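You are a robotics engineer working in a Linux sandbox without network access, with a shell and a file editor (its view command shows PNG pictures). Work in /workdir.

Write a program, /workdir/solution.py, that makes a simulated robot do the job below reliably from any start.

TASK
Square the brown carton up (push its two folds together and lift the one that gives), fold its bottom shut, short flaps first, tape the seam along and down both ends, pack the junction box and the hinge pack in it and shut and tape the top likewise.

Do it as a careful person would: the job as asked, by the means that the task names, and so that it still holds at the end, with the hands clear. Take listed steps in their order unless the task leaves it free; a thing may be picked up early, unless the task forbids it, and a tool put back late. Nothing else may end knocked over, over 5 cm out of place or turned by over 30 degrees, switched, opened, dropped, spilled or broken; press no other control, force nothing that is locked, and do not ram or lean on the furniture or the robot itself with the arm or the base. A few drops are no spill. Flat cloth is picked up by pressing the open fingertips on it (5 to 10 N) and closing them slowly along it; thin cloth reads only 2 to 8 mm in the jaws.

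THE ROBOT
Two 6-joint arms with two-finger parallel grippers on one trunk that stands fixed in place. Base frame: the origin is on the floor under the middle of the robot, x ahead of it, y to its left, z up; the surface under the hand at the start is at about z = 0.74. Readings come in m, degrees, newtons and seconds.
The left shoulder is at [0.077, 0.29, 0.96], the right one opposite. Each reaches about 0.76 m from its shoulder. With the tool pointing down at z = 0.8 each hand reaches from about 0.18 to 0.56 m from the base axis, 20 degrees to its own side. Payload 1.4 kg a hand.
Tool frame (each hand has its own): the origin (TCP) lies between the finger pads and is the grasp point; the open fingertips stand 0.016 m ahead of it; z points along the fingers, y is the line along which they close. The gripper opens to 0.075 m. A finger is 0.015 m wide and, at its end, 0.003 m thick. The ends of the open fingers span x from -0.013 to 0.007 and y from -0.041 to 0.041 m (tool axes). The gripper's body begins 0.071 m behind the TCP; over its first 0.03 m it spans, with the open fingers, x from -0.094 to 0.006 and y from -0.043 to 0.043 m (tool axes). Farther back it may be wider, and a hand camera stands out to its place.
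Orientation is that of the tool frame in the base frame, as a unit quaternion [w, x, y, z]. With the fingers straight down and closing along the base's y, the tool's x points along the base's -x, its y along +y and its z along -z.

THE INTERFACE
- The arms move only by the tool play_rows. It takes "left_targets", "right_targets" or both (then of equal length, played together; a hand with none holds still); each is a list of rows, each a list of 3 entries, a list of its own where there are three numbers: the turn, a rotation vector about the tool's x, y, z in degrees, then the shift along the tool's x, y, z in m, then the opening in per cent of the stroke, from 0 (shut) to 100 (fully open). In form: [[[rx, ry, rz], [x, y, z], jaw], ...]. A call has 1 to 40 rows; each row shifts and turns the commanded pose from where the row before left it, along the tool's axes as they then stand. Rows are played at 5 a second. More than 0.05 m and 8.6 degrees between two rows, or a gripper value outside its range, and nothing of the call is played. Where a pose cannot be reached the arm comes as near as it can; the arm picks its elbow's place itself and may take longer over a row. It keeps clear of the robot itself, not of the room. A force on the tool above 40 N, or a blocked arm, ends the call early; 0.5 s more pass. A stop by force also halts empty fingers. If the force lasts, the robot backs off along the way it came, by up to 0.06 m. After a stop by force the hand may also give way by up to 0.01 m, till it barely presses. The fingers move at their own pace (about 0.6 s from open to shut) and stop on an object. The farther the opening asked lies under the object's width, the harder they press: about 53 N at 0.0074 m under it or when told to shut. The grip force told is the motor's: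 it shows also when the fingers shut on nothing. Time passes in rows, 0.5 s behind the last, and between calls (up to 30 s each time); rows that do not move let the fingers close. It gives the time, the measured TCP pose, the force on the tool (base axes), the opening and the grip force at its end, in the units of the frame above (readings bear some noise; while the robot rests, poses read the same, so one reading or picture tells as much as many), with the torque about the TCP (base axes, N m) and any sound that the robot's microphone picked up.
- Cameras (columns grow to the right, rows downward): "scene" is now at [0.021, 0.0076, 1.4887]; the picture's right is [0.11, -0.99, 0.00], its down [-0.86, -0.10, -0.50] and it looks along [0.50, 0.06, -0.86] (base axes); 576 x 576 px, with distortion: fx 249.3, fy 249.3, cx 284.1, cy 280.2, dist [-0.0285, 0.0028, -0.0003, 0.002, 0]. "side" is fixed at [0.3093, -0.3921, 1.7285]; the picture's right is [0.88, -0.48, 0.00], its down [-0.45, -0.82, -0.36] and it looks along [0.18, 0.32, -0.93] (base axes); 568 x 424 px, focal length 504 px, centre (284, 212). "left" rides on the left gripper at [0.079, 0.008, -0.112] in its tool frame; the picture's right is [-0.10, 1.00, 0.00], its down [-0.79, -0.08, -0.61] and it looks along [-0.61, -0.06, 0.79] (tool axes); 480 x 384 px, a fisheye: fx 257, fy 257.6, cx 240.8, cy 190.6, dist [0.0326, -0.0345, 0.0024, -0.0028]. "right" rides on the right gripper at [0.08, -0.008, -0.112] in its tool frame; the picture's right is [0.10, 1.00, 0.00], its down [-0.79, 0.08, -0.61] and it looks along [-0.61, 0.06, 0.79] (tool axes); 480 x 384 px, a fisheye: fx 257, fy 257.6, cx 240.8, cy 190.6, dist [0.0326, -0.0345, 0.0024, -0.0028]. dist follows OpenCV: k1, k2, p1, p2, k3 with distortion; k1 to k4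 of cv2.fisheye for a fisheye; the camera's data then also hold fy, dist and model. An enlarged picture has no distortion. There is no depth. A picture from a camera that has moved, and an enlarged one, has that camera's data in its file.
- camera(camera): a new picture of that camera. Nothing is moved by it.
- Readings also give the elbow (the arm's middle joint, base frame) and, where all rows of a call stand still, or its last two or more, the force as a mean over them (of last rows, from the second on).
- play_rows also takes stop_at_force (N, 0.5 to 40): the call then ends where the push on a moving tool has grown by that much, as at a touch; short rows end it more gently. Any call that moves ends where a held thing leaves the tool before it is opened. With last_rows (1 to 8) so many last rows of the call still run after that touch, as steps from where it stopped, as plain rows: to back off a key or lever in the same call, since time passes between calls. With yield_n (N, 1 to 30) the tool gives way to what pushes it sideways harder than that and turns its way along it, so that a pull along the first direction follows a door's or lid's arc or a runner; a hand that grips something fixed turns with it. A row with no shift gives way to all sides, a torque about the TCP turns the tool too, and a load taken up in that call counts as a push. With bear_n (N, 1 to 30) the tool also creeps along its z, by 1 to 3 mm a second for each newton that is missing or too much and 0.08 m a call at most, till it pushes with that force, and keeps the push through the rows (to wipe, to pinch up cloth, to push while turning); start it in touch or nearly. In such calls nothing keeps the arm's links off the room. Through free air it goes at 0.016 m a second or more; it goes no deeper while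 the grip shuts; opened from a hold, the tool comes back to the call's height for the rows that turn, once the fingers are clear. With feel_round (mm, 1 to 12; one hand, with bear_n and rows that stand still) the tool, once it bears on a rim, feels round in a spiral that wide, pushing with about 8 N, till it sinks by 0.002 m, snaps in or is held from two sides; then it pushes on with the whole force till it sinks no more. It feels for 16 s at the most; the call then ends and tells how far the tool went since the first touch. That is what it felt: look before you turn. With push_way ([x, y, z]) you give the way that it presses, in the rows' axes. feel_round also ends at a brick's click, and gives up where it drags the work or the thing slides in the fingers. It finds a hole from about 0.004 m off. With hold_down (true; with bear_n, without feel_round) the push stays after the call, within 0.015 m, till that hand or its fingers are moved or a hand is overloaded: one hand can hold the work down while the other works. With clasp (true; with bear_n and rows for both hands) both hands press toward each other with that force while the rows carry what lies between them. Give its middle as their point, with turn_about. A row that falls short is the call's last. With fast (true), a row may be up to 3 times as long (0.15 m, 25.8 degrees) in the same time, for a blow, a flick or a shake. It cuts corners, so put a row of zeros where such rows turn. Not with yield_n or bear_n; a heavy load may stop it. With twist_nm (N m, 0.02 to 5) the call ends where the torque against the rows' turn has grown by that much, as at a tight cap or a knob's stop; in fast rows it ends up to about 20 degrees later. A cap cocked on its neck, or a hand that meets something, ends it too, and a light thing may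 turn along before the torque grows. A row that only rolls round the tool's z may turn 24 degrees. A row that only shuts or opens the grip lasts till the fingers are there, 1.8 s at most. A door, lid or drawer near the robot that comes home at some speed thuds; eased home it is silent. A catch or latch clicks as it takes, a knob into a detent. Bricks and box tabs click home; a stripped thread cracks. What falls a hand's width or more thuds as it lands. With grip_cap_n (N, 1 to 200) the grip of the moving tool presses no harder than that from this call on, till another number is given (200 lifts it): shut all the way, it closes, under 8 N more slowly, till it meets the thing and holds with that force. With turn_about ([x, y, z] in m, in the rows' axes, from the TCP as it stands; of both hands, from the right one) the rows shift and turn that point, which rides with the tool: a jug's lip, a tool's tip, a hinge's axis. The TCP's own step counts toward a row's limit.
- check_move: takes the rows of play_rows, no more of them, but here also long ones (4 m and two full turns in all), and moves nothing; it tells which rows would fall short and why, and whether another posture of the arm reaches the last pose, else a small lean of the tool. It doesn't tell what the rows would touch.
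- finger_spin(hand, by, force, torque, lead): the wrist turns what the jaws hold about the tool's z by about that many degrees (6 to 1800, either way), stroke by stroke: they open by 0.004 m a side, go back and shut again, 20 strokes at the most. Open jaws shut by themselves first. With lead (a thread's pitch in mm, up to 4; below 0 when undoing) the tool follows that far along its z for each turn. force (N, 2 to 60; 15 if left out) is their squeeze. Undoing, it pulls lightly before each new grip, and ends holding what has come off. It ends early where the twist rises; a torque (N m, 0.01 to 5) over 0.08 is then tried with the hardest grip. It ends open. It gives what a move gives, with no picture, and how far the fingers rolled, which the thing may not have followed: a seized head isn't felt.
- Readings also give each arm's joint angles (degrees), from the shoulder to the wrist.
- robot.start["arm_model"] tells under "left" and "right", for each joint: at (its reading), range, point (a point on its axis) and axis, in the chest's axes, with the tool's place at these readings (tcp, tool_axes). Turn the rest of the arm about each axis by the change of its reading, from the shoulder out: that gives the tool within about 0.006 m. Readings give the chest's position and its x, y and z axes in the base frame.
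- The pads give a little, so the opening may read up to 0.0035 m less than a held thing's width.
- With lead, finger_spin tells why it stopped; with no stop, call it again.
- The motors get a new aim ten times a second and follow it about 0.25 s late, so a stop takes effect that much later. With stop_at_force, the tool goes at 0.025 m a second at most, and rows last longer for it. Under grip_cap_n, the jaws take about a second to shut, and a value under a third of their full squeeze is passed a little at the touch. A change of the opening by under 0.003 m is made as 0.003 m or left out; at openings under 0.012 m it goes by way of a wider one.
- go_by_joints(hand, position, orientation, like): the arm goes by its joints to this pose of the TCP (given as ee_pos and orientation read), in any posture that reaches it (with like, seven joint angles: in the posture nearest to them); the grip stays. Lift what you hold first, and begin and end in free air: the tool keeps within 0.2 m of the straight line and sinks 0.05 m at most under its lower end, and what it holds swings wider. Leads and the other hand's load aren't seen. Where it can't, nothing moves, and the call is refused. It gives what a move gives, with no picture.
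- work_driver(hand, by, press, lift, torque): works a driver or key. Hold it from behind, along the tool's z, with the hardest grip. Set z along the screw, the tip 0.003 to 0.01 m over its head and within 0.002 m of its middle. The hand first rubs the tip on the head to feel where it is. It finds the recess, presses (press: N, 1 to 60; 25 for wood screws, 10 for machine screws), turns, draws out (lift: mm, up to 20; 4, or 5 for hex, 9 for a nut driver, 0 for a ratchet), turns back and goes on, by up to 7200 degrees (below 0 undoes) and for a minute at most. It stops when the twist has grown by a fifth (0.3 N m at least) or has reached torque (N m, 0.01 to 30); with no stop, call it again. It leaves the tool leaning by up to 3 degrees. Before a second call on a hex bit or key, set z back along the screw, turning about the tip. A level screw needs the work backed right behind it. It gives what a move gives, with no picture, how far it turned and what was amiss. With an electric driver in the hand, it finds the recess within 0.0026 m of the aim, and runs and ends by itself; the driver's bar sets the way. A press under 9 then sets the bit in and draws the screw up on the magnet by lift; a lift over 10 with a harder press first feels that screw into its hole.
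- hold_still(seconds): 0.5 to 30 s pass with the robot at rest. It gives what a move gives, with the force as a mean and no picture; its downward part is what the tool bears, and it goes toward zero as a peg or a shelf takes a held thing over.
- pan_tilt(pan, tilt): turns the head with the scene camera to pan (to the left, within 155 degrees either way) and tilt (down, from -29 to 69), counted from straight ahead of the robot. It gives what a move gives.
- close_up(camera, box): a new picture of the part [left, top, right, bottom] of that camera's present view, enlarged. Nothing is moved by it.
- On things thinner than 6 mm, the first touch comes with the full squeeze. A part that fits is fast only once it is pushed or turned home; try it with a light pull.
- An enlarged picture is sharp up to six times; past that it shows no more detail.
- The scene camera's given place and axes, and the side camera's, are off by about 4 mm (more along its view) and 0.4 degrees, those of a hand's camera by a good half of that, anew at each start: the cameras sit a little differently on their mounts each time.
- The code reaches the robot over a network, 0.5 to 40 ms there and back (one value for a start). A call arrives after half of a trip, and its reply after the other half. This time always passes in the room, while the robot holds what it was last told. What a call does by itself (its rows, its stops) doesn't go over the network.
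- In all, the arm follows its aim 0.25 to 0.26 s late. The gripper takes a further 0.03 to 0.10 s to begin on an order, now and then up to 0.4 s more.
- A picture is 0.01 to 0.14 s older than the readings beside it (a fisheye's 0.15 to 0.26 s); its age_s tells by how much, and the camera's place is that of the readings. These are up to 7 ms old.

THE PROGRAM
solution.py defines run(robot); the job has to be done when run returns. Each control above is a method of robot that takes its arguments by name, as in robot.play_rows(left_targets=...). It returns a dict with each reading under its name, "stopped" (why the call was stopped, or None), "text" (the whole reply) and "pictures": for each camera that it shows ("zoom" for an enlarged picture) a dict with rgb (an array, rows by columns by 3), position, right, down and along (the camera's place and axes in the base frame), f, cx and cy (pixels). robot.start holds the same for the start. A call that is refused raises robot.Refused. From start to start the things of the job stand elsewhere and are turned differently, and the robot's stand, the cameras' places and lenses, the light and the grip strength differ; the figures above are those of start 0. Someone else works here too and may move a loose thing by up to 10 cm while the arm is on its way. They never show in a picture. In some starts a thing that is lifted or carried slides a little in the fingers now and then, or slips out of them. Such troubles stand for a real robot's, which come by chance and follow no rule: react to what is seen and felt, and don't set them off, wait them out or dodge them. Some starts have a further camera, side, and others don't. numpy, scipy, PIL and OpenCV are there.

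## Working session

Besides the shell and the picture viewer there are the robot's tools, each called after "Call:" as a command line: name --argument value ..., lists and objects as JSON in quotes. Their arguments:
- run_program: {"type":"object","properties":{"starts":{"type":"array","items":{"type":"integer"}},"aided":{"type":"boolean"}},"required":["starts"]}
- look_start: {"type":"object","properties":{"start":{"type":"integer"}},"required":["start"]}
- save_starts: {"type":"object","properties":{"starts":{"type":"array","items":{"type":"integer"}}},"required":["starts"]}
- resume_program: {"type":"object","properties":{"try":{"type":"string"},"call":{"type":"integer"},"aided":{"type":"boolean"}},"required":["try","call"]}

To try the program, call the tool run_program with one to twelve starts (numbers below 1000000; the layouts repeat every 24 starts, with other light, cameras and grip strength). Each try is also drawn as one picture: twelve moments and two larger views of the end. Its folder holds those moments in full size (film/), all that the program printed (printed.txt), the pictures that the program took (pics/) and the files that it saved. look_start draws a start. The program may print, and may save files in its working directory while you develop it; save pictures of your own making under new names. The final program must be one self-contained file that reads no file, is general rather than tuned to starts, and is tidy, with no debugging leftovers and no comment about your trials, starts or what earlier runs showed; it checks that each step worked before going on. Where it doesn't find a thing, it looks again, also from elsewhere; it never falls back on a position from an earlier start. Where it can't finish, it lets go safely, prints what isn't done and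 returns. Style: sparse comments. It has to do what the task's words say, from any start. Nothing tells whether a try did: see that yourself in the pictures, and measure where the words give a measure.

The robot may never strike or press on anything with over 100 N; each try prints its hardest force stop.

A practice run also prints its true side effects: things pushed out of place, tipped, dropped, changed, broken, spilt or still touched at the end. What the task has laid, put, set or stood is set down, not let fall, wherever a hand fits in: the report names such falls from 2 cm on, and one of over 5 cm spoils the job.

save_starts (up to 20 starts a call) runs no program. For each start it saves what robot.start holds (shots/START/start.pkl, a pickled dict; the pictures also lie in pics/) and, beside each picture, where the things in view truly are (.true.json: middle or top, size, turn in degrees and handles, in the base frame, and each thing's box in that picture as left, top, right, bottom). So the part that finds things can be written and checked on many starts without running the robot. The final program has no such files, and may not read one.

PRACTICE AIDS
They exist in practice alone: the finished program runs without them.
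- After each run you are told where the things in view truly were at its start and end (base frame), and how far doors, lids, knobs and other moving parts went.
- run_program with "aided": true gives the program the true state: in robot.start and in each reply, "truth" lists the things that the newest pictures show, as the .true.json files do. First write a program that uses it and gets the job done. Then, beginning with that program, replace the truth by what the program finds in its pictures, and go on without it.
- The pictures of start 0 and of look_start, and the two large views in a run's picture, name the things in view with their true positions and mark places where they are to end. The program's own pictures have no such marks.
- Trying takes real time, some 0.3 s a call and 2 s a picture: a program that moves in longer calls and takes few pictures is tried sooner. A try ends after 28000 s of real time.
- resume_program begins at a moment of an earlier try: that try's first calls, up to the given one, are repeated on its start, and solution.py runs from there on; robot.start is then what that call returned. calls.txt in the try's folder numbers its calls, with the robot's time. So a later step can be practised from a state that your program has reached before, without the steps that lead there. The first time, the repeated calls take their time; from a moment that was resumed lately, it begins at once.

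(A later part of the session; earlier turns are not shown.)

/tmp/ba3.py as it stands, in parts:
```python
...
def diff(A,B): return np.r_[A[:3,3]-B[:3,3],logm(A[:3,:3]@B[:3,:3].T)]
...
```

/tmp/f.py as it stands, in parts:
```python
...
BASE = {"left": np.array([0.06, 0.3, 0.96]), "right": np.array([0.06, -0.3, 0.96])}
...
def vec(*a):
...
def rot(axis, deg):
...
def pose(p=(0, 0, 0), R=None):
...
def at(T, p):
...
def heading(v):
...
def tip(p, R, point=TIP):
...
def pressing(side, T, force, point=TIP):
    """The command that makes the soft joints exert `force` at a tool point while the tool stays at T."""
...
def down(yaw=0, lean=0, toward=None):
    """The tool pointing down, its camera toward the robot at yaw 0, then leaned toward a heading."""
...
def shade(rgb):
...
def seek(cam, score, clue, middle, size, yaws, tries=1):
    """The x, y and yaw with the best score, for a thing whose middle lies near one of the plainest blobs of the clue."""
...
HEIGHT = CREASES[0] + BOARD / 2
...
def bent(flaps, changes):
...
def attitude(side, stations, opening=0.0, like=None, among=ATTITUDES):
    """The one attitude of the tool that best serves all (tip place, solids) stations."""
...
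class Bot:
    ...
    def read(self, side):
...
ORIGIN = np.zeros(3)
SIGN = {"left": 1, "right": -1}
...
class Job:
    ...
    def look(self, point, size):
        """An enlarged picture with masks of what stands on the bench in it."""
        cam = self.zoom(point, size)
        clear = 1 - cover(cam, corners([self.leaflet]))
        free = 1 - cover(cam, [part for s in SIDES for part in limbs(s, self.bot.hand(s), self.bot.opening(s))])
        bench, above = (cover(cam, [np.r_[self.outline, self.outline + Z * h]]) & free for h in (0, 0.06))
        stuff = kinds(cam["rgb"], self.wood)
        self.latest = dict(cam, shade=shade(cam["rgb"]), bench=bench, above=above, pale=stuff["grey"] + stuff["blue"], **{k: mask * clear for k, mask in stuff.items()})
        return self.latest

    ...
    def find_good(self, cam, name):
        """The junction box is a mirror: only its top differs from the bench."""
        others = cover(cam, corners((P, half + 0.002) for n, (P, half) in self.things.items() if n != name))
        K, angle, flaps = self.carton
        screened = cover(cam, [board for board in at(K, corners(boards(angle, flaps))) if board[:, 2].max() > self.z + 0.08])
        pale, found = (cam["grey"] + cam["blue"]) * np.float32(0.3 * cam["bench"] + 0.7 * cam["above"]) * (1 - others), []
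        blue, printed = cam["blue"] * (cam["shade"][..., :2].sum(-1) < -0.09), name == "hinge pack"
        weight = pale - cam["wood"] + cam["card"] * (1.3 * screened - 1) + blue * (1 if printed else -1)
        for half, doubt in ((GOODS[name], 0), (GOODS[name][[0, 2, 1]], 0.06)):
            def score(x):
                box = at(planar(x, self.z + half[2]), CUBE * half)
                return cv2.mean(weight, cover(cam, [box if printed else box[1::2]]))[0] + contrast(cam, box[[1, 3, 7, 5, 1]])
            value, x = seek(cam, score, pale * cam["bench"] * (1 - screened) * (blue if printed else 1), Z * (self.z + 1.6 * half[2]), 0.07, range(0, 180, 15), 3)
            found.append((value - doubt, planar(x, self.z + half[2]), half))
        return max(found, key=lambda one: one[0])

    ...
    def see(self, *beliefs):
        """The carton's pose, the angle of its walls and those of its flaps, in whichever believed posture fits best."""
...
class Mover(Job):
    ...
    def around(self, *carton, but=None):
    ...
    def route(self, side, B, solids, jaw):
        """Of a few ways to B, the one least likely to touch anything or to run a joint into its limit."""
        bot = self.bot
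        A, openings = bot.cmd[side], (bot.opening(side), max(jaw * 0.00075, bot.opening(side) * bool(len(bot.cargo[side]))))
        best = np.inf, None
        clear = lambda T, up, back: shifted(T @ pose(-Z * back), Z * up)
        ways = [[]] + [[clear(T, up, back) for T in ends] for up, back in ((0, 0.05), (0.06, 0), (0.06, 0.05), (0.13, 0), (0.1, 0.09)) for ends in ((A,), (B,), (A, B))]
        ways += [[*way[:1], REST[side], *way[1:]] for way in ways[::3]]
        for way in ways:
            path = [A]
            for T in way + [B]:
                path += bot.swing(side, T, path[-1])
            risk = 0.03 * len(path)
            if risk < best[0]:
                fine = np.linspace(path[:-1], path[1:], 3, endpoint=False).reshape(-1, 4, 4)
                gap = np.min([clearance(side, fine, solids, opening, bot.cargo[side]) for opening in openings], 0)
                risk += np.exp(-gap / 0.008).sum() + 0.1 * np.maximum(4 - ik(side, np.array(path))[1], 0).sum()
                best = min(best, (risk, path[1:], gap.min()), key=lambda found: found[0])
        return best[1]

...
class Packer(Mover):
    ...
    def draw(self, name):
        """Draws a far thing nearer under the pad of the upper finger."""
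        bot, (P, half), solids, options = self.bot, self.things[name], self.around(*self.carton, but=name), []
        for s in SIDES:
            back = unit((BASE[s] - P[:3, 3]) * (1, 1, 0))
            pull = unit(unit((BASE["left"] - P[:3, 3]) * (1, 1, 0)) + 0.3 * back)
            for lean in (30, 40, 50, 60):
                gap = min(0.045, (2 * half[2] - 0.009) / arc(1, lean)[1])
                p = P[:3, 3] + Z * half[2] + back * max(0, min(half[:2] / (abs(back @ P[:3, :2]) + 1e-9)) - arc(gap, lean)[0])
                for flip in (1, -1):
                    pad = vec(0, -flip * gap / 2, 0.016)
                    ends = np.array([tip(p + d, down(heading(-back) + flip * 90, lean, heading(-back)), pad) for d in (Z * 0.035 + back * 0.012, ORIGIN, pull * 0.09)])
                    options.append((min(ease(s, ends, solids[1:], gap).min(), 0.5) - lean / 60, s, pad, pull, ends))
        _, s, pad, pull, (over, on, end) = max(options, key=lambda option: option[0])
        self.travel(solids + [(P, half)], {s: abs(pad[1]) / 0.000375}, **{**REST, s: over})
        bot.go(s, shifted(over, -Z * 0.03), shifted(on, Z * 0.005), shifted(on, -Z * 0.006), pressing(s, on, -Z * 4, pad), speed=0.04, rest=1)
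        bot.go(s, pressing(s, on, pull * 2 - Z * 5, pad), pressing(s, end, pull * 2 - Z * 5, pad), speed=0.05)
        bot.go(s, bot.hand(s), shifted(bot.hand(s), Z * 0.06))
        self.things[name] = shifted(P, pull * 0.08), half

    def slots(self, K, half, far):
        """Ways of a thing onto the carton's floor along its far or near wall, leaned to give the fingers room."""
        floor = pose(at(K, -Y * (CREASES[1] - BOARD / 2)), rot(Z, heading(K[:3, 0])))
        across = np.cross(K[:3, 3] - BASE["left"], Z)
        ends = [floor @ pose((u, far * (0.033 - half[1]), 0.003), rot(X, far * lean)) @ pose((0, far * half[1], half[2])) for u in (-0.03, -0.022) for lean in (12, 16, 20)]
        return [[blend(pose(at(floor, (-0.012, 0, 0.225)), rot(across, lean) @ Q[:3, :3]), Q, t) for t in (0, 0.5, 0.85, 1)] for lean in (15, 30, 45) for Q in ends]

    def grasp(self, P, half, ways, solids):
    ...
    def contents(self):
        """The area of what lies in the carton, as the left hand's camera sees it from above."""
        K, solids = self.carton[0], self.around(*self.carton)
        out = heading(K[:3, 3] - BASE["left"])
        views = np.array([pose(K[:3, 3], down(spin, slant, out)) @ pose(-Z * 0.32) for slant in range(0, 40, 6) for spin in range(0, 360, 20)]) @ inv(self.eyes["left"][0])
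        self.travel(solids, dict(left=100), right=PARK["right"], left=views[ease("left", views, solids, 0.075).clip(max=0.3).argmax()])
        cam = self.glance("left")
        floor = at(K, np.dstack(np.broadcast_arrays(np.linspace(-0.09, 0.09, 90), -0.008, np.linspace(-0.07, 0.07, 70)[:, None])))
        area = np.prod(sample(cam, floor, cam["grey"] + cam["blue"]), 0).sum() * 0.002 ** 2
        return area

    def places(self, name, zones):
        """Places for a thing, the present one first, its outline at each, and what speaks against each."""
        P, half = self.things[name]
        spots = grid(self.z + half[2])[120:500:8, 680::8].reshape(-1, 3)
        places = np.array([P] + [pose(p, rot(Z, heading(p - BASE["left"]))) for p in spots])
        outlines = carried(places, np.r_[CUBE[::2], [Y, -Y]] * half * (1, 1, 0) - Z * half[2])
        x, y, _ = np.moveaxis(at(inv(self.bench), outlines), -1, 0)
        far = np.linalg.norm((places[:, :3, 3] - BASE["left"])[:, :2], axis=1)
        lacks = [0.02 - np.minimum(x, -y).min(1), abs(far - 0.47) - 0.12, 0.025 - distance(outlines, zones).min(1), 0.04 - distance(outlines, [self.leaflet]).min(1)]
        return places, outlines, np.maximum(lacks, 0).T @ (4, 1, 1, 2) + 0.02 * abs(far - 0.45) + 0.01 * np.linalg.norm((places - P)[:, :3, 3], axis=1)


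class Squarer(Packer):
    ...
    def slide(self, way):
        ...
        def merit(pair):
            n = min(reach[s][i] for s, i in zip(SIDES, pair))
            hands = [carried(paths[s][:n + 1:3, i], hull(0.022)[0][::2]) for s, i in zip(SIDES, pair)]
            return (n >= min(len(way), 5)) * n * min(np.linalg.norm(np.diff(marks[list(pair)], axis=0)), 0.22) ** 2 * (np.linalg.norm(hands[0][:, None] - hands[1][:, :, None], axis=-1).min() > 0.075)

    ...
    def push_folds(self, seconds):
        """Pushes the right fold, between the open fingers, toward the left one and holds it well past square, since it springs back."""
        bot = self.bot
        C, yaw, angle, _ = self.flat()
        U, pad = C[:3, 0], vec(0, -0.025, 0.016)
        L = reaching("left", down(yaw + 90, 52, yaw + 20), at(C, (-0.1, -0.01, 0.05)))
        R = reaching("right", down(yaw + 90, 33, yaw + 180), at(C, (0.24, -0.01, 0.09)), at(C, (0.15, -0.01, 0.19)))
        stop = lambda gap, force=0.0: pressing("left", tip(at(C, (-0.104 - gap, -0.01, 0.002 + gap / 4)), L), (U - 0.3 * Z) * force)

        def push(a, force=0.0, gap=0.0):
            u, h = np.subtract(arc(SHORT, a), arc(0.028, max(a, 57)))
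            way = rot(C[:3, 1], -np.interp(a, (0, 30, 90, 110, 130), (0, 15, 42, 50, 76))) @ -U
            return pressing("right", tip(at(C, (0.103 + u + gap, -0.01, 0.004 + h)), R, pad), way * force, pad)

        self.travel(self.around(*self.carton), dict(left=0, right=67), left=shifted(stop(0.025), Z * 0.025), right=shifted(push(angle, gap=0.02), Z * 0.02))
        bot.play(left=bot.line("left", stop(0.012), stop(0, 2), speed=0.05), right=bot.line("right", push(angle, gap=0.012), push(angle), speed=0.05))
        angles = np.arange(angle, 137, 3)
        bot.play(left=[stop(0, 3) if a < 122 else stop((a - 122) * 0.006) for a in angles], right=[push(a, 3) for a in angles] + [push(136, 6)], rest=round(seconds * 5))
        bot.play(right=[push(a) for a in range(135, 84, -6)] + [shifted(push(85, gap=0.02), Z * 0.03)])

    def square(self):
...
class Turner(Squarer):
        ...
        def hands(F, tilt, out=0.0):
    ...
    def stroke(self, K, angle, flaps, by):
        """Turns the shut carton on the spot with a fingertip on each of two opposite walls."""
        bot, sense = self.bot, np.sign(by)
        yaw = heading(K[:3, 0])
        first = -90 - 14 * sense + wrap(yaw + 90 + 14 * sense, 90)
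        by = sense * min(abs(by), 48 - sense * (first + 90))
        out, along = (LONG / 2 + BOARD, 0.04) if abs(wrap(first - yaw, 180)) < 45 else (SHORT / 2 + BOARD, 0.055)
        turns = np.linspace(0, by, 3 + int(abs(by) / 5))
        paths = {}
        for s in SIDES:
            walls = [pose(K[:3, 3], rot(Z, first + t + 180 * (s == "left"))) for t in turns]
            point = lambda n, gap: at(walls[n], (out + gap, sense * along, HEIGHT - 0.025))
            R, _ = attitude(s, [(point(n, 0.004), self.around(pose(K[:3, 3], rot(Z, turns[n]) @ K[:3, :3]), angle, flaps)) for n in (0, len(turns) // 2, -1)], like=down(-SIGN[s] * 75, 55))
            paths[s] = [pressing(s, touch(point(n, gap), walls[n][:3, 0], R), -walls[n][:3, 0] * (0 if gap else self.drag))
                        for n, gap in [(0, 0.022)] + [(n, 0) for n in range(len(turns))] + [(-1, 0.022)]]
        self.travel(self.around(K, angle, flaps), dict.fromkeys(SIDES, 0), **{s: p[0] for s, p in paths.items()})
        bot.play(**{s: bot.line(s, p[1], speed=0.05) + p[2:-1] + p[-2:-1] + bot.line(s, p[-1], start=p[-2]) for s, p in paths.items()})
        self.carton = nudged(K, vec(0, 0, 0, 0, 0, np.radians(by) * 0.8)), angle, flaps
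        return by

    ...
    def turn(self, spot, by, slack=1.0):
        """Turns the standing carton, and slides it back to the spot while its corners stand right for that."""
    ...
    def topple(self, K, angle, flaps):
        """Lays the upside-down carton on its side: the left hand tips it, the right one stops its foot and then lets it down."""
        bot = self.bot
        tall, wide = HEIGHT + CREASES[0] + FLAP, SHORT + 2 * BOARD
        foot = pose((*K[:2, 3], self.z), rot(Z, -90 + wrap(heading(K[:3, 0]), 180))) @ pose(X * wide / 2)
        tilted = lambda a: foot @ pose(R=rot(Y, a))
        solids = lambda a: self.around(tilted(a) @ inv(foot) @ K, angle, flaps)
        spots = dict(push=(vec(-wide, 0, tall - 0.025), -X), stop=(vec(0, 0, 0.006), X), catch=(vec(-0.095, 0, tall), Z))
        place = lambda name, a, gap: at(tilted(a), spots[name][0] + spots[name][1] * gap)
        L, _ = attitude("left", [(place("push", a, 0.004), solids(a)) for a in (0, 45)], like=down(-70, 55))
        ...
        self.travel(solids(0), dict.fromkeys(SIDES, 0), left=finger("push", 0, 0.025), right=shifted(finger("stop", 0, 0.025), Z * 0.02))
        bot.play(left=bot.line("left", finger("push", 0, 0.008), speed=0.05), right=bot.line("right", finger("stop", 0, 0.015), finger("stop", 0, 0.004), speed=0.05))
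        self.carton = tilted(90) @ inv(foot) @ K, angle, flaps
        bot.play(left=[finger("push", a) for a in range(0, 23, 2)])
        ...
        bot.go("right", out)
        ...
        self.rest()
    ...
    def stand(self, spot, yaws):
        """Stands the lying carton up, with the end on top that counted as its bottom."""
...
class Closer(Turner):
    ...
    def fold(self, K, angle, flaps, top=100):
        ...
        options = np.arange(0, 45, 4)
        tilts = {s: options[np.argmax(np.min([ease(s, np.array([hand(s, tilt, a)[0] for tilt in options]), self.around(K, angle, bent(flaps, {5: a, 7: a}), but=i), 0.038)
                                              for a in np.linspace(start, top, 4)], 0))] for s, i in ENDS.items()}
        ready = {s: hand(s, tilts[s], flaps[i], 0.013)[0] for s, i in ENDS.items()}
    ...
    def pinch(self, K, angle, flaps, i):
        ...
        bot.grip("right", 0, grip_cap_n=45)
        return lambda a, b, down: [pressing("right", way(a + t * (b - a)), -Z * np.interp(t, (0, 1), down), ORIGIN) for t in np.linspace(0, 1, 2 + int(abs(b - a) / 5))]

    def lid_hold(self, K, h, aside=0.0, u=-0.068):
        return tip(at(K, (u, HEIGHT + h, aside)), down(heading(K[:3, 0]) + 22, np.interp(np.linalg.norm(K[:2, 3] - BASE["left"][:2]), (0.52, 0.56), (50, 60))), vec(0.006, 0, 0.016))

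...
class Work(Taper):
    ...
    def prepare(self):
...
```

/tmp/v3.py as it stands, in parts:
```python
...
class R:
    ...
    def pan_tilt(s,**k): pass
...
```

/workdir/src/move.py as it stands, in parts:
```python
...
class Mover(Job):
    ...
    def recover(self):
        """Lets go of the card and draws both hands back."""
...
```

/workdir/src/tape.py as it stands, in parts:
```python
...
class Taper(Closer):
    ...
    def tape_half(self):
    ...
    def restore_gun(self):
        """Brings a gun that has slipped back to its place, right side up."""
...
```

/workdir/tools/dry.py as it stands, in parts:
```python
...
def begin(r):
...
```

```bash
cd /workdir && python3 - <<'E'
import glob
def rep(old,new):
    hits=[f for f in glob.glob('/workdir/src/*.py') if old in open(f).read()]
    assert len(hits)==1,(old,hits)
    s=open(hits[0]).read(); assert s.count(old)==1,old
    open(hits[0],'w').write(s.replace(old,new))
rep('''        self.latest = dict(cam, shade=shade(cam["rgb"]), bench=bench, above=above, pale=stuff["grey"] + stuff["blue"], **{k: mask * clear for k, mask in stuff.items()})''',
'''        masks = {name: mask * clear for name, mask in stuff.items()}
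        self.latest = dict(cam, shade=shade(cam["rgb"]), bench=bench, above=above, pale=stuff["grey"] + stuff["blue"], **masks)''')
rep('''            value, x = seek(cam, score, pale * cam["bench"] * (1 - screened) * (blue if printed else 1), Z''','''            clue = pale * cam["bench"] * (1 - screened) * (blue if printed else 1)
            value, x = seek(cam, score, clue, Z''')
rep('''        ways = [[]] + [[clear(T, up, back) for T in ends] for up, back in ((0, 0.05), (0.06, 0), (0.06, 0.05), (0.13, 0), (0.1, 0.09)) for ends''','''        lifts = (0, 0.05), (0.06, 0), (0.06, 0.05), (0.13, 0), (0.1, 0.09)
        ways = [[]] + [[clear(T, *lift) for T in ends] for lift in lifts for ends''')
rep('''                    pad = vec(0, -flip * gap / 2, 0.016)
                    ends = np.array([tip(p + d, down(heading(-back) + flip * 90, lean, heading(-back)), pad) for''','''                    pad, R = vec(0, -flip * gap / 2, 0.016), down(heading(-back) + flip * 90, lean, heading(-back))
                    ends = np.array([tip(p + d, R, pad) for''')
rep('''pose((0, far * half[1], half[2])) for u in (-0.03, -0.022)''','''pose((0, far * half[1], half[2]))
                for u in (-0.03, -0.022)''')
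rep('''for t in (0, 0.5, 0.85, 1)] for lean in (15, 30, 45)''','''for t in (0, 0.5, 0.85, 1)]
                for lean in (15, 30, 45)''')
rep('''@ pose(-Z * 0.32) for slant in''','''@ pose(-Z * 0.32)
                          for slant in''')
rep('''abs(far - 0.47) - 0.12, 0.025 - distance''','''abs(far - 0.47) - 0.12,
                 0.025 - distance''')
rep('''            return (n >= min(len(way), 5)) * n * min(np.linalg.norm(np.diff(marks[list(pair)], axis=0)), 0.22) ** 2 * (np.linalg.norm(hands[0][:, None] - hands[1][:, :, None], axis=-1).min() > 0.075)''',
'''            apart = np.linalg.norm(hands[0][:, None] - hands[1][:, :, None], axis=-1).min() > 0.075
            return (apart and n >= min(len(way), 5)) * n * min(np.linalg.norm(np.diff(marks[list(pair)], axis=0)), 0.22) ** 2''')
rep('''* 0.006) for a in angles], right=[push''','''* 0.006) for a in angles],
                 right=[push''')
rep('''            R, _ = attitude(s, [(point(n, 0.004), self.around(pose(K[:3, 3], rot(Z, turns[n]) @ K[:3, :3]), angle, flaps)) for n in (0, len(turns) // 2, -1)], like=down(-SIGN[s] * 75, 55))''',
'''            stations = [(point(n, 0.004), self.around(pose(K[:3, 3], rot(Z, turns[n]) @ K[:3, :3]), angle, flaps)) for n in (0, len(turns) // 2, -1)]
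            R, _ = attitude(s, stations, like=down(-SIGN[s] * 75, 55))''')
rep('''finger("push", 0, 0.008), speed=0.05), right=''','''finger("push", 0, 0.008), speed=0.05),
                 right=''')
rep('''for tilt in options]), self.around(K, angle, bent(flaps, {5: a, 7: a}), but=i), 0.038)''','''for tilt in options]),
                                                   self.around(K, angle, bent(flaps, {5: a, 7: a}), but=i), 0.038)''')
rep('''        return lambda a, b, down: [pressing("right", way(a + t * (b - a)), -Z * np.interp(t, (0, 1), down), ORIGIN) for t''','''        return lambda a, b, push: [pressing("right", way(a + t * (b - a)), -Z * np.interp(t, (0, 1), push), ORIGIN)
                                   for t''')
rep('''        return tip(at(K, (u, HEIGHT + h, aside)), down(heading(K[:3, 0]) + 22, np.interp(np.linalg.norm(K[:2, 3] - BASE["left"][:2]), (0.52, 0.56), (50, 60))), vec(0.006, 0, 0.016))''',
'''        lean = np.interp(np.linalg.norm(K[:2, 3] - BASE["left"][:2]), (0.52, 0.56), (50, 60))
        return tip(at(K, (u, HEIGHT + h, aside)), down(heading(K[:3, 0]) + 22, lean), vec(0.006, 0, 0.016))''')
E
python3 tools/final.py /tmp/f.py; grep -n "def nudge\|def drag\|pad, R = " /tmp/f.py; sed -n 1022,1052p /tmp/f.py
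```

```text
1954 lines; (120, 141) (140, 42) (160, 0) (180, 0) semicolons []
undefined set()
unknown attrs set()
211:def nudged(T, d):
1039:                    pad, R = vec(0, -flip * gap / 2, 0.016), down(heading(-back) + flip * 90, lean, heading(-back))
        for other in self.things.keys() - {name}:
            later, _, price = self.places(other, zones)
            few = np.r_[0, np.argsort(price)[:300:2]]
            crowding = 2 * np.maximum([0.04 - distance(outlines, [(P, self.things[other][1] - X * 0.015)]).min(1) for P in later[few]], 0)
            cost += crowding[0] + (crowding + price[few, None]).min(0)
        return places[1 + cost[1:].argmin()], cost[0] - cost[1:].min()

    def draw(self, name):
        """Draws a far thing nearer under the pad of the upper finger."""
        bot, (P, half), solids, options = self.bot, self.things[name], self.around(*self.carton, but=name), []
        for s in SIDES:
            back = unit((BASE[s] - P[:3, 3]) * (1, 1, 0))
            pull = unit(unit((BASE["left"] - P[:3, 3]) * (1, 1, 0)) + 0.3 * back)
            for lean in (30, 40, 50, 60):
                gap = min(0.045, (2 * half[2] - 0.009) / arc(1, lean)[1])
                p = P[:3, 3] + Z * half[2] + back * max(0, min(half[:2] / (abs(back @ P[:3, :2]) + 1e-9)) - arc(gap, lean)[0])
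                for flip in (1, -1):
                    pad, R = vec(0, -flip * gap / 2, 0.016), down(heading(-back) + flip * 90, lean, heading(-back))
                    ends = np.array([tip(p + d, R, pad) for d in (Z * 0.035 + back * 0.012, ORIGIN, pull * 0.09)])
                    options.append((min(ease(s, ends, solids[1:], gap).min(), 0.5) - lean / 60, s, pad, pull, ends))
        _, s, pad, pull, (over, on, end) = max(options, key=lambda option: option[0])
        self.travel(solids + [(P, half)], {s: abs(pad[1]) / 0.000375}, **{**REST, s: over})
        bot.go(s, shifted(over, -Z * 0.03), shifted(on, Z * 0.005), shifted(on, -Z * 0.006), pressing(s, on, -Z * 4, pad), speed=0.04, rest=1)
        bot.go(s, pressing(s, on, pull * 2 - Z * 5, pad), pressing(s, end, pull * 2 - Z * 5, pad), speed=0.05)
        bot.go(s, bot.hand(s), shifted(bot.hand(s), Z * 0.06))
        self.things[name] = shifted(P, pull * 0.08), half

    def slots(self, K, half, far):
        """Ways of a thing onto the carton's floor along its far or near wall, leaned to give the fingers room."""
        floor = pose(at(K, -Y * (CREASES[1] - BOARD / 2)), rot(Z, heading(K[:3, 0])))
        across = np.cross(K[:3, 3] - BASE["left"], Z)
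```

```bash
cd /workdir && sed -n 314,320p runs/141_start168/calls.txt; cat > exp/e74.py <<'E'

def run(robot):
    b,j=begin(robot)
    try:
        j.see(); j.restore_gun(); print("RESTORED"); j.see(); j.tape_half(); print("DONE")
    except Halt as e: print('HALT',e); j.recover(); j.see()
    finally:
        robot.pan_tilt(pan=120,tilt=0)
E
python3 tools/mk.py exp/e74.py 141_start168 317
```

```text
314 501.8 s play_rows
315 502.6 s play_rows
316 504.1 s play_rows
317 507.3 s play_rows
318 507.3 s close_up
319 511.3 s play_rows
320 511.3 s close_up
```

Call:
resume_program --try "141_start168" --call 317 --aided true

```text
start 168: the program ran to its end; ended at 652 s after 101 calls; force stops 0; side effects: none; picture: runs/142_start168/film.png
truly, at the start (base frame, m): brown carton middle [0.459, -0.116, 0.742], turned -97.0 degrees; junction box middle [0.461, 0.146, 0.761], turned 44.0 degrees; brown carton inside top [0.42, -0.111, 0.814], turned -97.0 degrees; hinge pack middle [0.564, 0.109, 0.757], turned 101.0 degrees; brown carton back bottom flap middle [0.361, -0.245, 0.751], turned to 0.0 degrees (shut 90.0, open 0.0); brown carton front bottom flap middle [0.378, -0.106, 0.742], turned to 0.0 degrees (shut 90.0, open 0.0); brown carton back wall middle [0.442, -0.255, 0.751], turned to 178.0 degrees (shut 90.0, open 0.0); brown carton left bottom flap middle [0.386, -0.077, 0.748], turned to 0.0 degrees (shut 90.0, open 0.0); brown carton left wall middle [0.463, -0.086, 0.748], turned to 2.0 degrees (shut 90.0, open 0.0); brown carton back top flap middle [0.522, -0.265, 0.751], turned to 0.0 degrees (shut 90.0, open 0.0); brown carton front top flap middle [0.54, -0.126, 0.742], turned to 0.0 degrees (shut 90.0, open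 0.0); brown carton left top flap middle [0.54, -0.096, 0.748], turned to 0.0 degrees (shut 90.0, open 0.0); red tape gun middle [0.483, -0.47, 0.769], turned -24.0 degrees
truly, at the end (base frame, m): brown carton middle [0.582, -0.04, 0.857], turned 80.0 degrees; junction box middle [0.51, 0.283, 0.761], turned -2.0 degrees; brown carton inside top [0.511, -0.028, 0.896], turned 80.0 degrees; hinge pack middle [0.593, 0.183, 0.757], turned 168.0 degrees; brown carton right bottom flap middle [0.523, 0.038, 0.898], turned to 90.6 degrees (shut 90.0, open 0.0); brown carton right wall middle [0.529, 0.073, 0.857], turned to 89.3 degrees (shut 90.0, open 0.0); brown carton left wall middle [0.493, -0.127, 0.857], turned to 89.3 degrees (shut 90.0, open 0.0); brown carton back bottom flap middle [0.476, -0.02, 0.902], turned to 90.3 degrees (shut 90.0, open 0.0); brown carton left bottom flap middle [0.5, -0.092, 0.898], turned to 90.0 degrees (shut 90.0, open 0.0); brown carton back wall middle [0.441, -0.014, 0.857], turned to 90.7 degrees (shut 90.0, open 0.0); brown carton right top flap middle [0.529, 0.073, 0.779], turned to 1.0 degrees (shut 90.0, open 0.0); brown carton front bottom flap middle [0.547, -0.034, 0.902], turned to 90.3 degrees (shut 90.0, open 0.0); brown carton left top flap middle [0.493, -0.127, 0.779], turned to 1.3 degrees (shut 90.0, open 0.0); red tape gun middle [0.489, -0.482, 0.769], turned -24.0 degrees; brown carton back top flap middle [0.441, -0.014, 0.775], turned to 0.4 degrees (shut 90.0, open 0.0); brown carton front top flap middle [0.582, -0.04, 0.775], turned to 0.6 degrees (shut 90.0, open 0.0)
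truly, parts that move: brown carton back bottom flap turns from 90 (shut) to 0 (open) degrees: 0 at the start, -34.7 to 90.4 on the way, 90.3 at the end; brown carton front bottom flap turns from 90 (shut) to 0 (open) degrees: 0 at the start, 0 to 90.4 on the way, 90.3 at the end; brown carton back wall turns from 90 (shut) to 0 (open) degrees: 178 at the start, 45 to 178 on the way, 90.7 at the end; brown carton left bottom flap turns from 90 (shut) to 0 (open) degrees: 0 at the start, 0 to 109.5 on the way, 90 at the end; brown carton left wall turns from 90 (shut) to 0 (open) degrees: 2 at the start, 2 to 135 on the way, 89.3 at the end; brown carton back top flap turns from 90 (shut) to 0 (open) degrees: 0 at the start, -1.3 to 2.6 on the way, 0.4 at the end; brown carton front top flap turns from 90 (shut) to 0 (open) degrees: 0 at the start, -1 to 3 on the way, 0.6 at the end; brown carton left top flap turns from 90 (shut) to 0 (open) degrees: 0 at the start, -1.5 to 1.4 on the way, 1.3 at the end
```

```bash
cd /workdir && cp final_136.py solution.py; cut -c1-200 runs/142*/out.txt | head -50
```

```text
<carton 0.91> [318] see [ 0.512 -0.03 ] -100 err [ 1 -3 -6] [0 0 0] a 91/91 f [90 90 90 90]/[90 90 90 91]
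!! moved tape gun
restore [ 0.5275 -0.3562  0.763 ] [127.   0.   0.]
berth 0 0.9 0.54 0.55 1724 33
berth 180 -7.37 -2.59 -1.04 2955 38
berth -20 -8.31 -2.96 -2.85 0 19
berth 20 -3.02 -1.2 0.17 0 4
shift 0.9 [ 0.  0. -1.] [ 0.4   -0.4    0.763] -80.0
aside 0
325 handle K511,-27,857 ypr80,0,-90 a89 f90,91,90,90,1,1,0,1 R-319,117,-72 F-1,0,2 o22
326 up K 511 -27 -100 roller 135 -124 71 hat 148 20 1 F 0 -1 -6 
327 there K 511 -27 -100 roller 610 -125 0 hat -55 25 2 F 3 -1 -6 
329 laid K 511 -27 -100 roller 610 -146 1 hat -55 25 2 F -1 0 0 
!! moved tape gun
restore [ 0.3939 -0.4011  0.763 ] [-80.   0.   0.]
berth 0 2.39 0.77 0.77 0 5
berth 180 -11.3 -3.92 0.77 1713 5
berth -20 -2.82 -1.15 -1.14 1726 20
berth 20 -7.91 -2.87 -0.47 0 9
shift 2.39 [ 0.34  0.   -0.94] [ 0.3925 -0.4562  0.763 ] -24.0
aside 2
338 handle R-415,114,41 F0,1,2 o22
339 up K 511 -27 -100 roller 610 -118 0 hat -58 22 1 F 1 1 -6 
340 there K 511 -27 -100 roller 525 -112 -175 hat -13 11 0 F -3 2 -3 
342 laid K 511 -27 -100 roller 523 -140 -178 hat 10 33 1 F 0 1 0 
restore [ 0.3949 -0.4598  0.763 ] [-23.   0.   0.]
RESTORED
[347] see [ 0.512 -0.03 ] -100 err [ 1 -3 -6] [0 0 0] a 91/91 f [90 90 90 90]/[90 90 90 91]
[348] see [ 0.512 -0.03 ] -100 err [ 1 -3 -6] [0 0 0] a 91/91 f [90 90 90 90]/[90 90 90 91]
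taped 1.0
349 over L64,-121,-1 F-5,2,-1 o75
350 astride L62,-79,-2 F1,0,2 o75
351 on L68,-47,3 F0,0,7 o56
352 on L64,-41,4 F-1,0,20 o41
[353] see [ 0.512 -0.03 ] -100 err [ 1 -3 -6] [0 0 0] a 91/91 f [90 90 90 90]/[90 90 90 91]
taped 1.0
astray [2. 0.]
gun 39.0
359 handle R-441,117,53 F0,0,1 o22
swung 1.0
365 lifted K 511 -27 -100 roller 527 -111 -204 hat 65 88 55 F 0 0 -6 
skew -5
366 beside K 511 -27 -100 roller 175 -129 -2 hat 76 36 92 F 0 0 -3 
367 over K 511 -27 -100 roller -8 38 0 hat 77 35 92 F 2 0 -2 
(0 13 3 | 5 -11 3)<7,-3>(-1 12 -1 | 1 -4 2)*rip <-1,0>(-10 13 2 | 4 -3 1)*rip <-1,2>(-16 11 0 | -2 -3 -4)<-1,0>(-6 12 2 | -6 -2 0)*rip <0,1>(9 13 4 | -3 -2 3)<-0,-0>(26 12 3 | -1 -3 2)*rip <-0,-0>(38 
410 nose K 511 -27 -100 roller 535 -139 -192 hat 66 90 56 F -1 -1 -2 
412 laid K 511 -27 -100 roller 534 -140 -182 hat -3 21 2 F -3 1 1 
415 off
[417] see [ 0.512 -0.03 ] -100 err [ 1 -3 -6] [0 0 0] a 91/91 f [90 90 90 90]/[90 90 90 91]
taped 1.0
```

```bash
cd /workdir && sed -n '/    def look/,/    def overview/p' src/job.py | cut -c1-230; sed -n '/    def find_gun/,/^    def [a-z_]*good/p' src/job.py | cut -c1-260; sed -n '/    def gun(/,$p' src/job.py | cut -c1-260
```

```text
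    def look(self, point, size):
        """An enlarged picture with masks of what stands on the bench in it."""
        cam = self.zoom(point, size)
        clear = 1 - cover(cam, corners([self.leaflet]))
        free = 1 - cover(cam, [part for s in SIDES for part in limbs(s, self.bot.hand(s), self.bot.opening(s))])
        bench, above = (cover(cam, [np.r_[self.outline, self.outline + Z * h]]) & free for h in (0, 0.06))
        stuff = kinds(cam["rgb"], self.wood)
        masks = {name: mask * clear for name, mask in stuff.items()}
        self.latest = dict(cam, shade=shade(cam["rgb"]), bench=bench, above=above, pale=stuff["grey"] + stuff["blue"], **masks)
        return self.latest

    def overview(self, y):
    def find_gun(self, cam):
        """The gun lying flat or, where the picture is plainly against that, at whatever tilt."""
        seen = kinds(cam["rgb"], self.wood)
        stuff = np.uint8(seen["red"] + 2 * seen["tape"] + 3 * seen["wood"])
        worth = (-0.3, 1, -1, -1), (-0.1, -0.5, 0.5, -0.5), (0, -0.5, -0.5, 0)
        score = lambda x: (tally(x) * worth).sum()
        share = lambda x: score(x) / max(tally(x).sum(1) @ np.max(worth, 1), 0.004 * cam["f"] ** 2)

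        def tally(x):
            drawn = draw_gun(cam, resting(x, self.z))
            return cv2.calcHist([drawn, stuff], [0, 1], drawn, [3, 4], [1, 4, 0, 4])

        def place(tilt, along, size):
            middle = at(resting([0, 0, 0, *tilt], self.z + along / 4), (along, along / 5, 0))
            return np.r_[seek(cam, lambda x: score([*x, *tilt]), seen["red"], middle, size, range(-180, 180, 15))[1], tilt]

        x, steps = place(GUN_TILTS[0], 0.07, 0.2), vec(0.01, 0.01, 4, 12, 15)
        if share(x) < 0.78 and seen["red"].sum() > 100:
            fits = [climb(score, place(tilt, *seed), steps)[1] for tilt in GUN_TILTS for seed in ((0, 0.07), (0.06, 0.2))]
            value, tilted = climb(score, max(fits, key=score), -steps)
            x = tilted if value > 1.08 * score(x) else x
        return share(x), resting(x, self.z)

    def find_carton(self, cam, K, angle, flaps):
        weight, posture = cam["card"] - cam["wood"], pose(Z * K[2, 3], K[:3, :3])
        shapes = at(posture, corners(boards(angle, flaps)))
        score = lambda x, shapes: covered(cam, at(planar(x, 0), shapes), weight) / cam["f"] ** 2
        _, x = seek(cam, lambda x: score(x, shapes), cam["card"], shapes.mean((0, 1)), 0.22, range(-36, 37, 12))
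        x = climb(lambda x: score(x, at(posture, corners(boards(x[3], flaps)))), np.r_[x, angle], vec(0.004, 0.004, 2, 4))[1]
        mask = cover(cam, at(planar(x, 0) @ posture, corners(boards(x[3], flaps))))
        seen = (cam["card"] * mask).sum()
        return (seen - (cam["wood"] * mask).sum()) / max((cam["card"] * (cam["bench"] | mask)).sum(), 0.4 * mask.sum(), 1), planar(x, 0) @ posture, x[3], flaps

    def search(self, name, find, point, size, enough):
        """Looks where the thing was, and failing that over the whole bench with the arms drawn aside."""
        found = find(self.look(point, size))
        if found[0] < enough:
            print("!! again", name, found[0])
            self.stand_back()
            found = max((find(self.look(p, size)) for p in (find(self.overview(point[1]))[1][:3, 3], point)), key=lambda one: one[0])
        if np.linalg.norm(found[1][:2, 3] - point[:2]) > size / 4:
            print("!! moved", name); found = find(self.look(found[1][:3, 3], size))
        if found[0] < enough * 0.8:
            raise Halt(f"the {name} is not to be seen")
        if found[0] < enough * 1.1: print(f"<{name} {found[0]:.2f}>", end=" ")
        return found[1:]

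    def good(self, name):
    def gun(self):
        self.G, = self.search("tape gun", self.find_gun, at(self.G, X * 0.06), 0.45, 0.55)
        return self.G

    def see(self, *beliefs):
        """The carton's pose, the angle of its walls and those of its flaps, in whichever believed posture fits best."""
        beliefs = beliefs or [self.carton]
        find = lambda cam: max((self.find_carton(cam, *belief) for belief in beliefs), key=lambda found: found[0])
        K, angle, flaps = self.search("carton", find, beliefs[0][0][:3, 3], 0.46, 0.85)
        if K[1, 0] > 0 and K[2, 1] > 0.7:
            K, flaps = K @ pose((0, 0, arc(SHORT, angle)[1] - SHORT), rot(Y, 180)), flaps[[2, 3, 0, 1, 6, 7, 4, 5]]
        self.carton = K, angle, flaps
        return self.carton

    def find_flaps(self, cam, K, angle, flaps):
        """The upper flaps' angles; a short flap under a folded long one counts as shut."""
        found = flaps.copy()
        for i in (4, 6, 5, 7) * 2:
            if i % 2:
                options = [90] if max(found[[4, 6]]) > 24 else range(0, 106, 3)
            else:
                options = [*(range(39, 52, 3) if i == 6 and found[4] > 80 else range(-33, 64, 3)), 90]
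            found[i] = self.find_flap(cam, K, angle, bent(found, {i: flaps[i]}), i, options)
        return found

    def see_flaps(self):
        for _ in range(2):
            K, angle, flaps = self.see()
            if min(flaps[4:]) > 85 and self.taped(-0.01, 0.01) > 0.8:
                break
            self.carton = K, angle, self.find_flaps(self.latest, K, angle, flaps); print("flaps", self.carton[2][4:])
            if abs(self.carton[2] - flaps)[::2].max() < 8:
                break

    def taped(self, start, end):
        """The share of this stretch of the seam that is redder than the card beside it, or gleams."""
        K, cam = self.carton[0], self.latest
        strips = at(K, [[(u, HEIGHT, k * v) for u in np.linspace(start, last, 40)] for v, last in ((0.008, end), (0.048, 0.09)) for k in (-1, 1)])
        red, light = (sample(cam, strips, cam[layer])[0][..., 0] for layer in ("shade", "rgb"))
        share = np.mean((red[:2] > np.median(red[2:]) + 0.05) | (light[:2] > np.median(light[2:]) * 1.09)); print("taped", round(share, 2))
        return share

    def find_flap(self, cam, K, angle, flaps, i, options):
        """An upper flap's angle by the edges between the boards; near the believed one unless the picture is plainly against that."""
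        (below, beside), weight = edges(cam), (cam["card"] - cam["wood"]) / 10
        sheets = [(K @ P, half + X * BOARD) for P, half in boards(angle, bent(flaps, {i: 0}))]
        P, half = sheets.pop(4 + i)
        layers = np.array([0 * weight] + [nearness(cam, *sheet) for sheet in sheets])
        front, others = layers.max(0), np.uint8(layers.argmax(0))

        def score(a):
            faces = np.where(nearness(cam, P @ pose(-Y * FLAP / 2, rot(X, a)) @ pose(Y * FLAP / 2), half) > front, np.uint8(99), others)
            borders = below[1:][faces[1:] != faces[:-1]].sum() + beside[:, 1:][faces[:, 1:] != faces[:, :-1]].sum()
            return borders + weight[faces > 0].sum() + 40 / (1 + ((a - flaps[i]) / 15) ** 2)
        return max(options, key=score)
```

```bash
cd /workdir && cat > exp/e75.py <<'E'
CAP=1500
def run(robot):
    b,j=begin(robot); rng=np.random.default_rng(int(robot.start["left_ee_pos"][0]*1e5)+SEED); left=[None]
    def play_rows(**k):
        b.robot.n+=1
        if b.robot.n>CAP: raise RuntimeError("cap")
        rows=k.get("right_targets")
        if left[0] is not None and j.H is not None and rows:
            for i,r in enumerate(rows):
                left[0]-=np.linalg.norm(r[1])+0.1*np.radians(np.linalg.norm(r[0])) if len(rows)>2 else 0
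                if left[0]<0:
                    left[0]=None; n=min(i+3,len(rows)); print(f"\nDROP call {b.robot.n} row {i}/{len(rows)}")
                    k={key:(v[:n] if key.endswith("targets") else v) for key,v in k.items()}
                    k["right_targets"]=[[r[0],r[1],r[2] if m<i else 36] for m,r in enumerate(rows[:n])]
                    robot.play_rows(**k); b.robot.n+=1
                    r=robot.play_rows(right_targets=[[[0,0,0],[0,0,0],0]])
                    r=dict({key:v for key,v in r.items() if key!="pictures"}); r["stopped"]="test: the held thing left the tool"
                    g=[t for t in r["truth"] if "gun" in t["name"]]; print("LANDED",*[(t["centre"],t["yaw"],t["tilt"]) for t in g],r["right_opening"])
                    return r
        return robot.play_rows(**k)
    b.robot.play_rows=play_rows
    try:
        j.prepare(); j.square(); j.stand(j.site + X * 0.01, (-106, -98))
        for k in range(4):
            left[0]=rng.uniform(0.2,1.15)
            j.tape_half(); print("DONE",k)
            if k<1: j.turn(j.spot,180,1.5)
    except Halt as e: print('HALT',e); j.recover(); j.see()
    finally:
        robot.pan_tilt(pan=120,tilt=0)
SEED=0
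E
python3 tools/mk.py exp/e75.py
```

```text
(no output)
```

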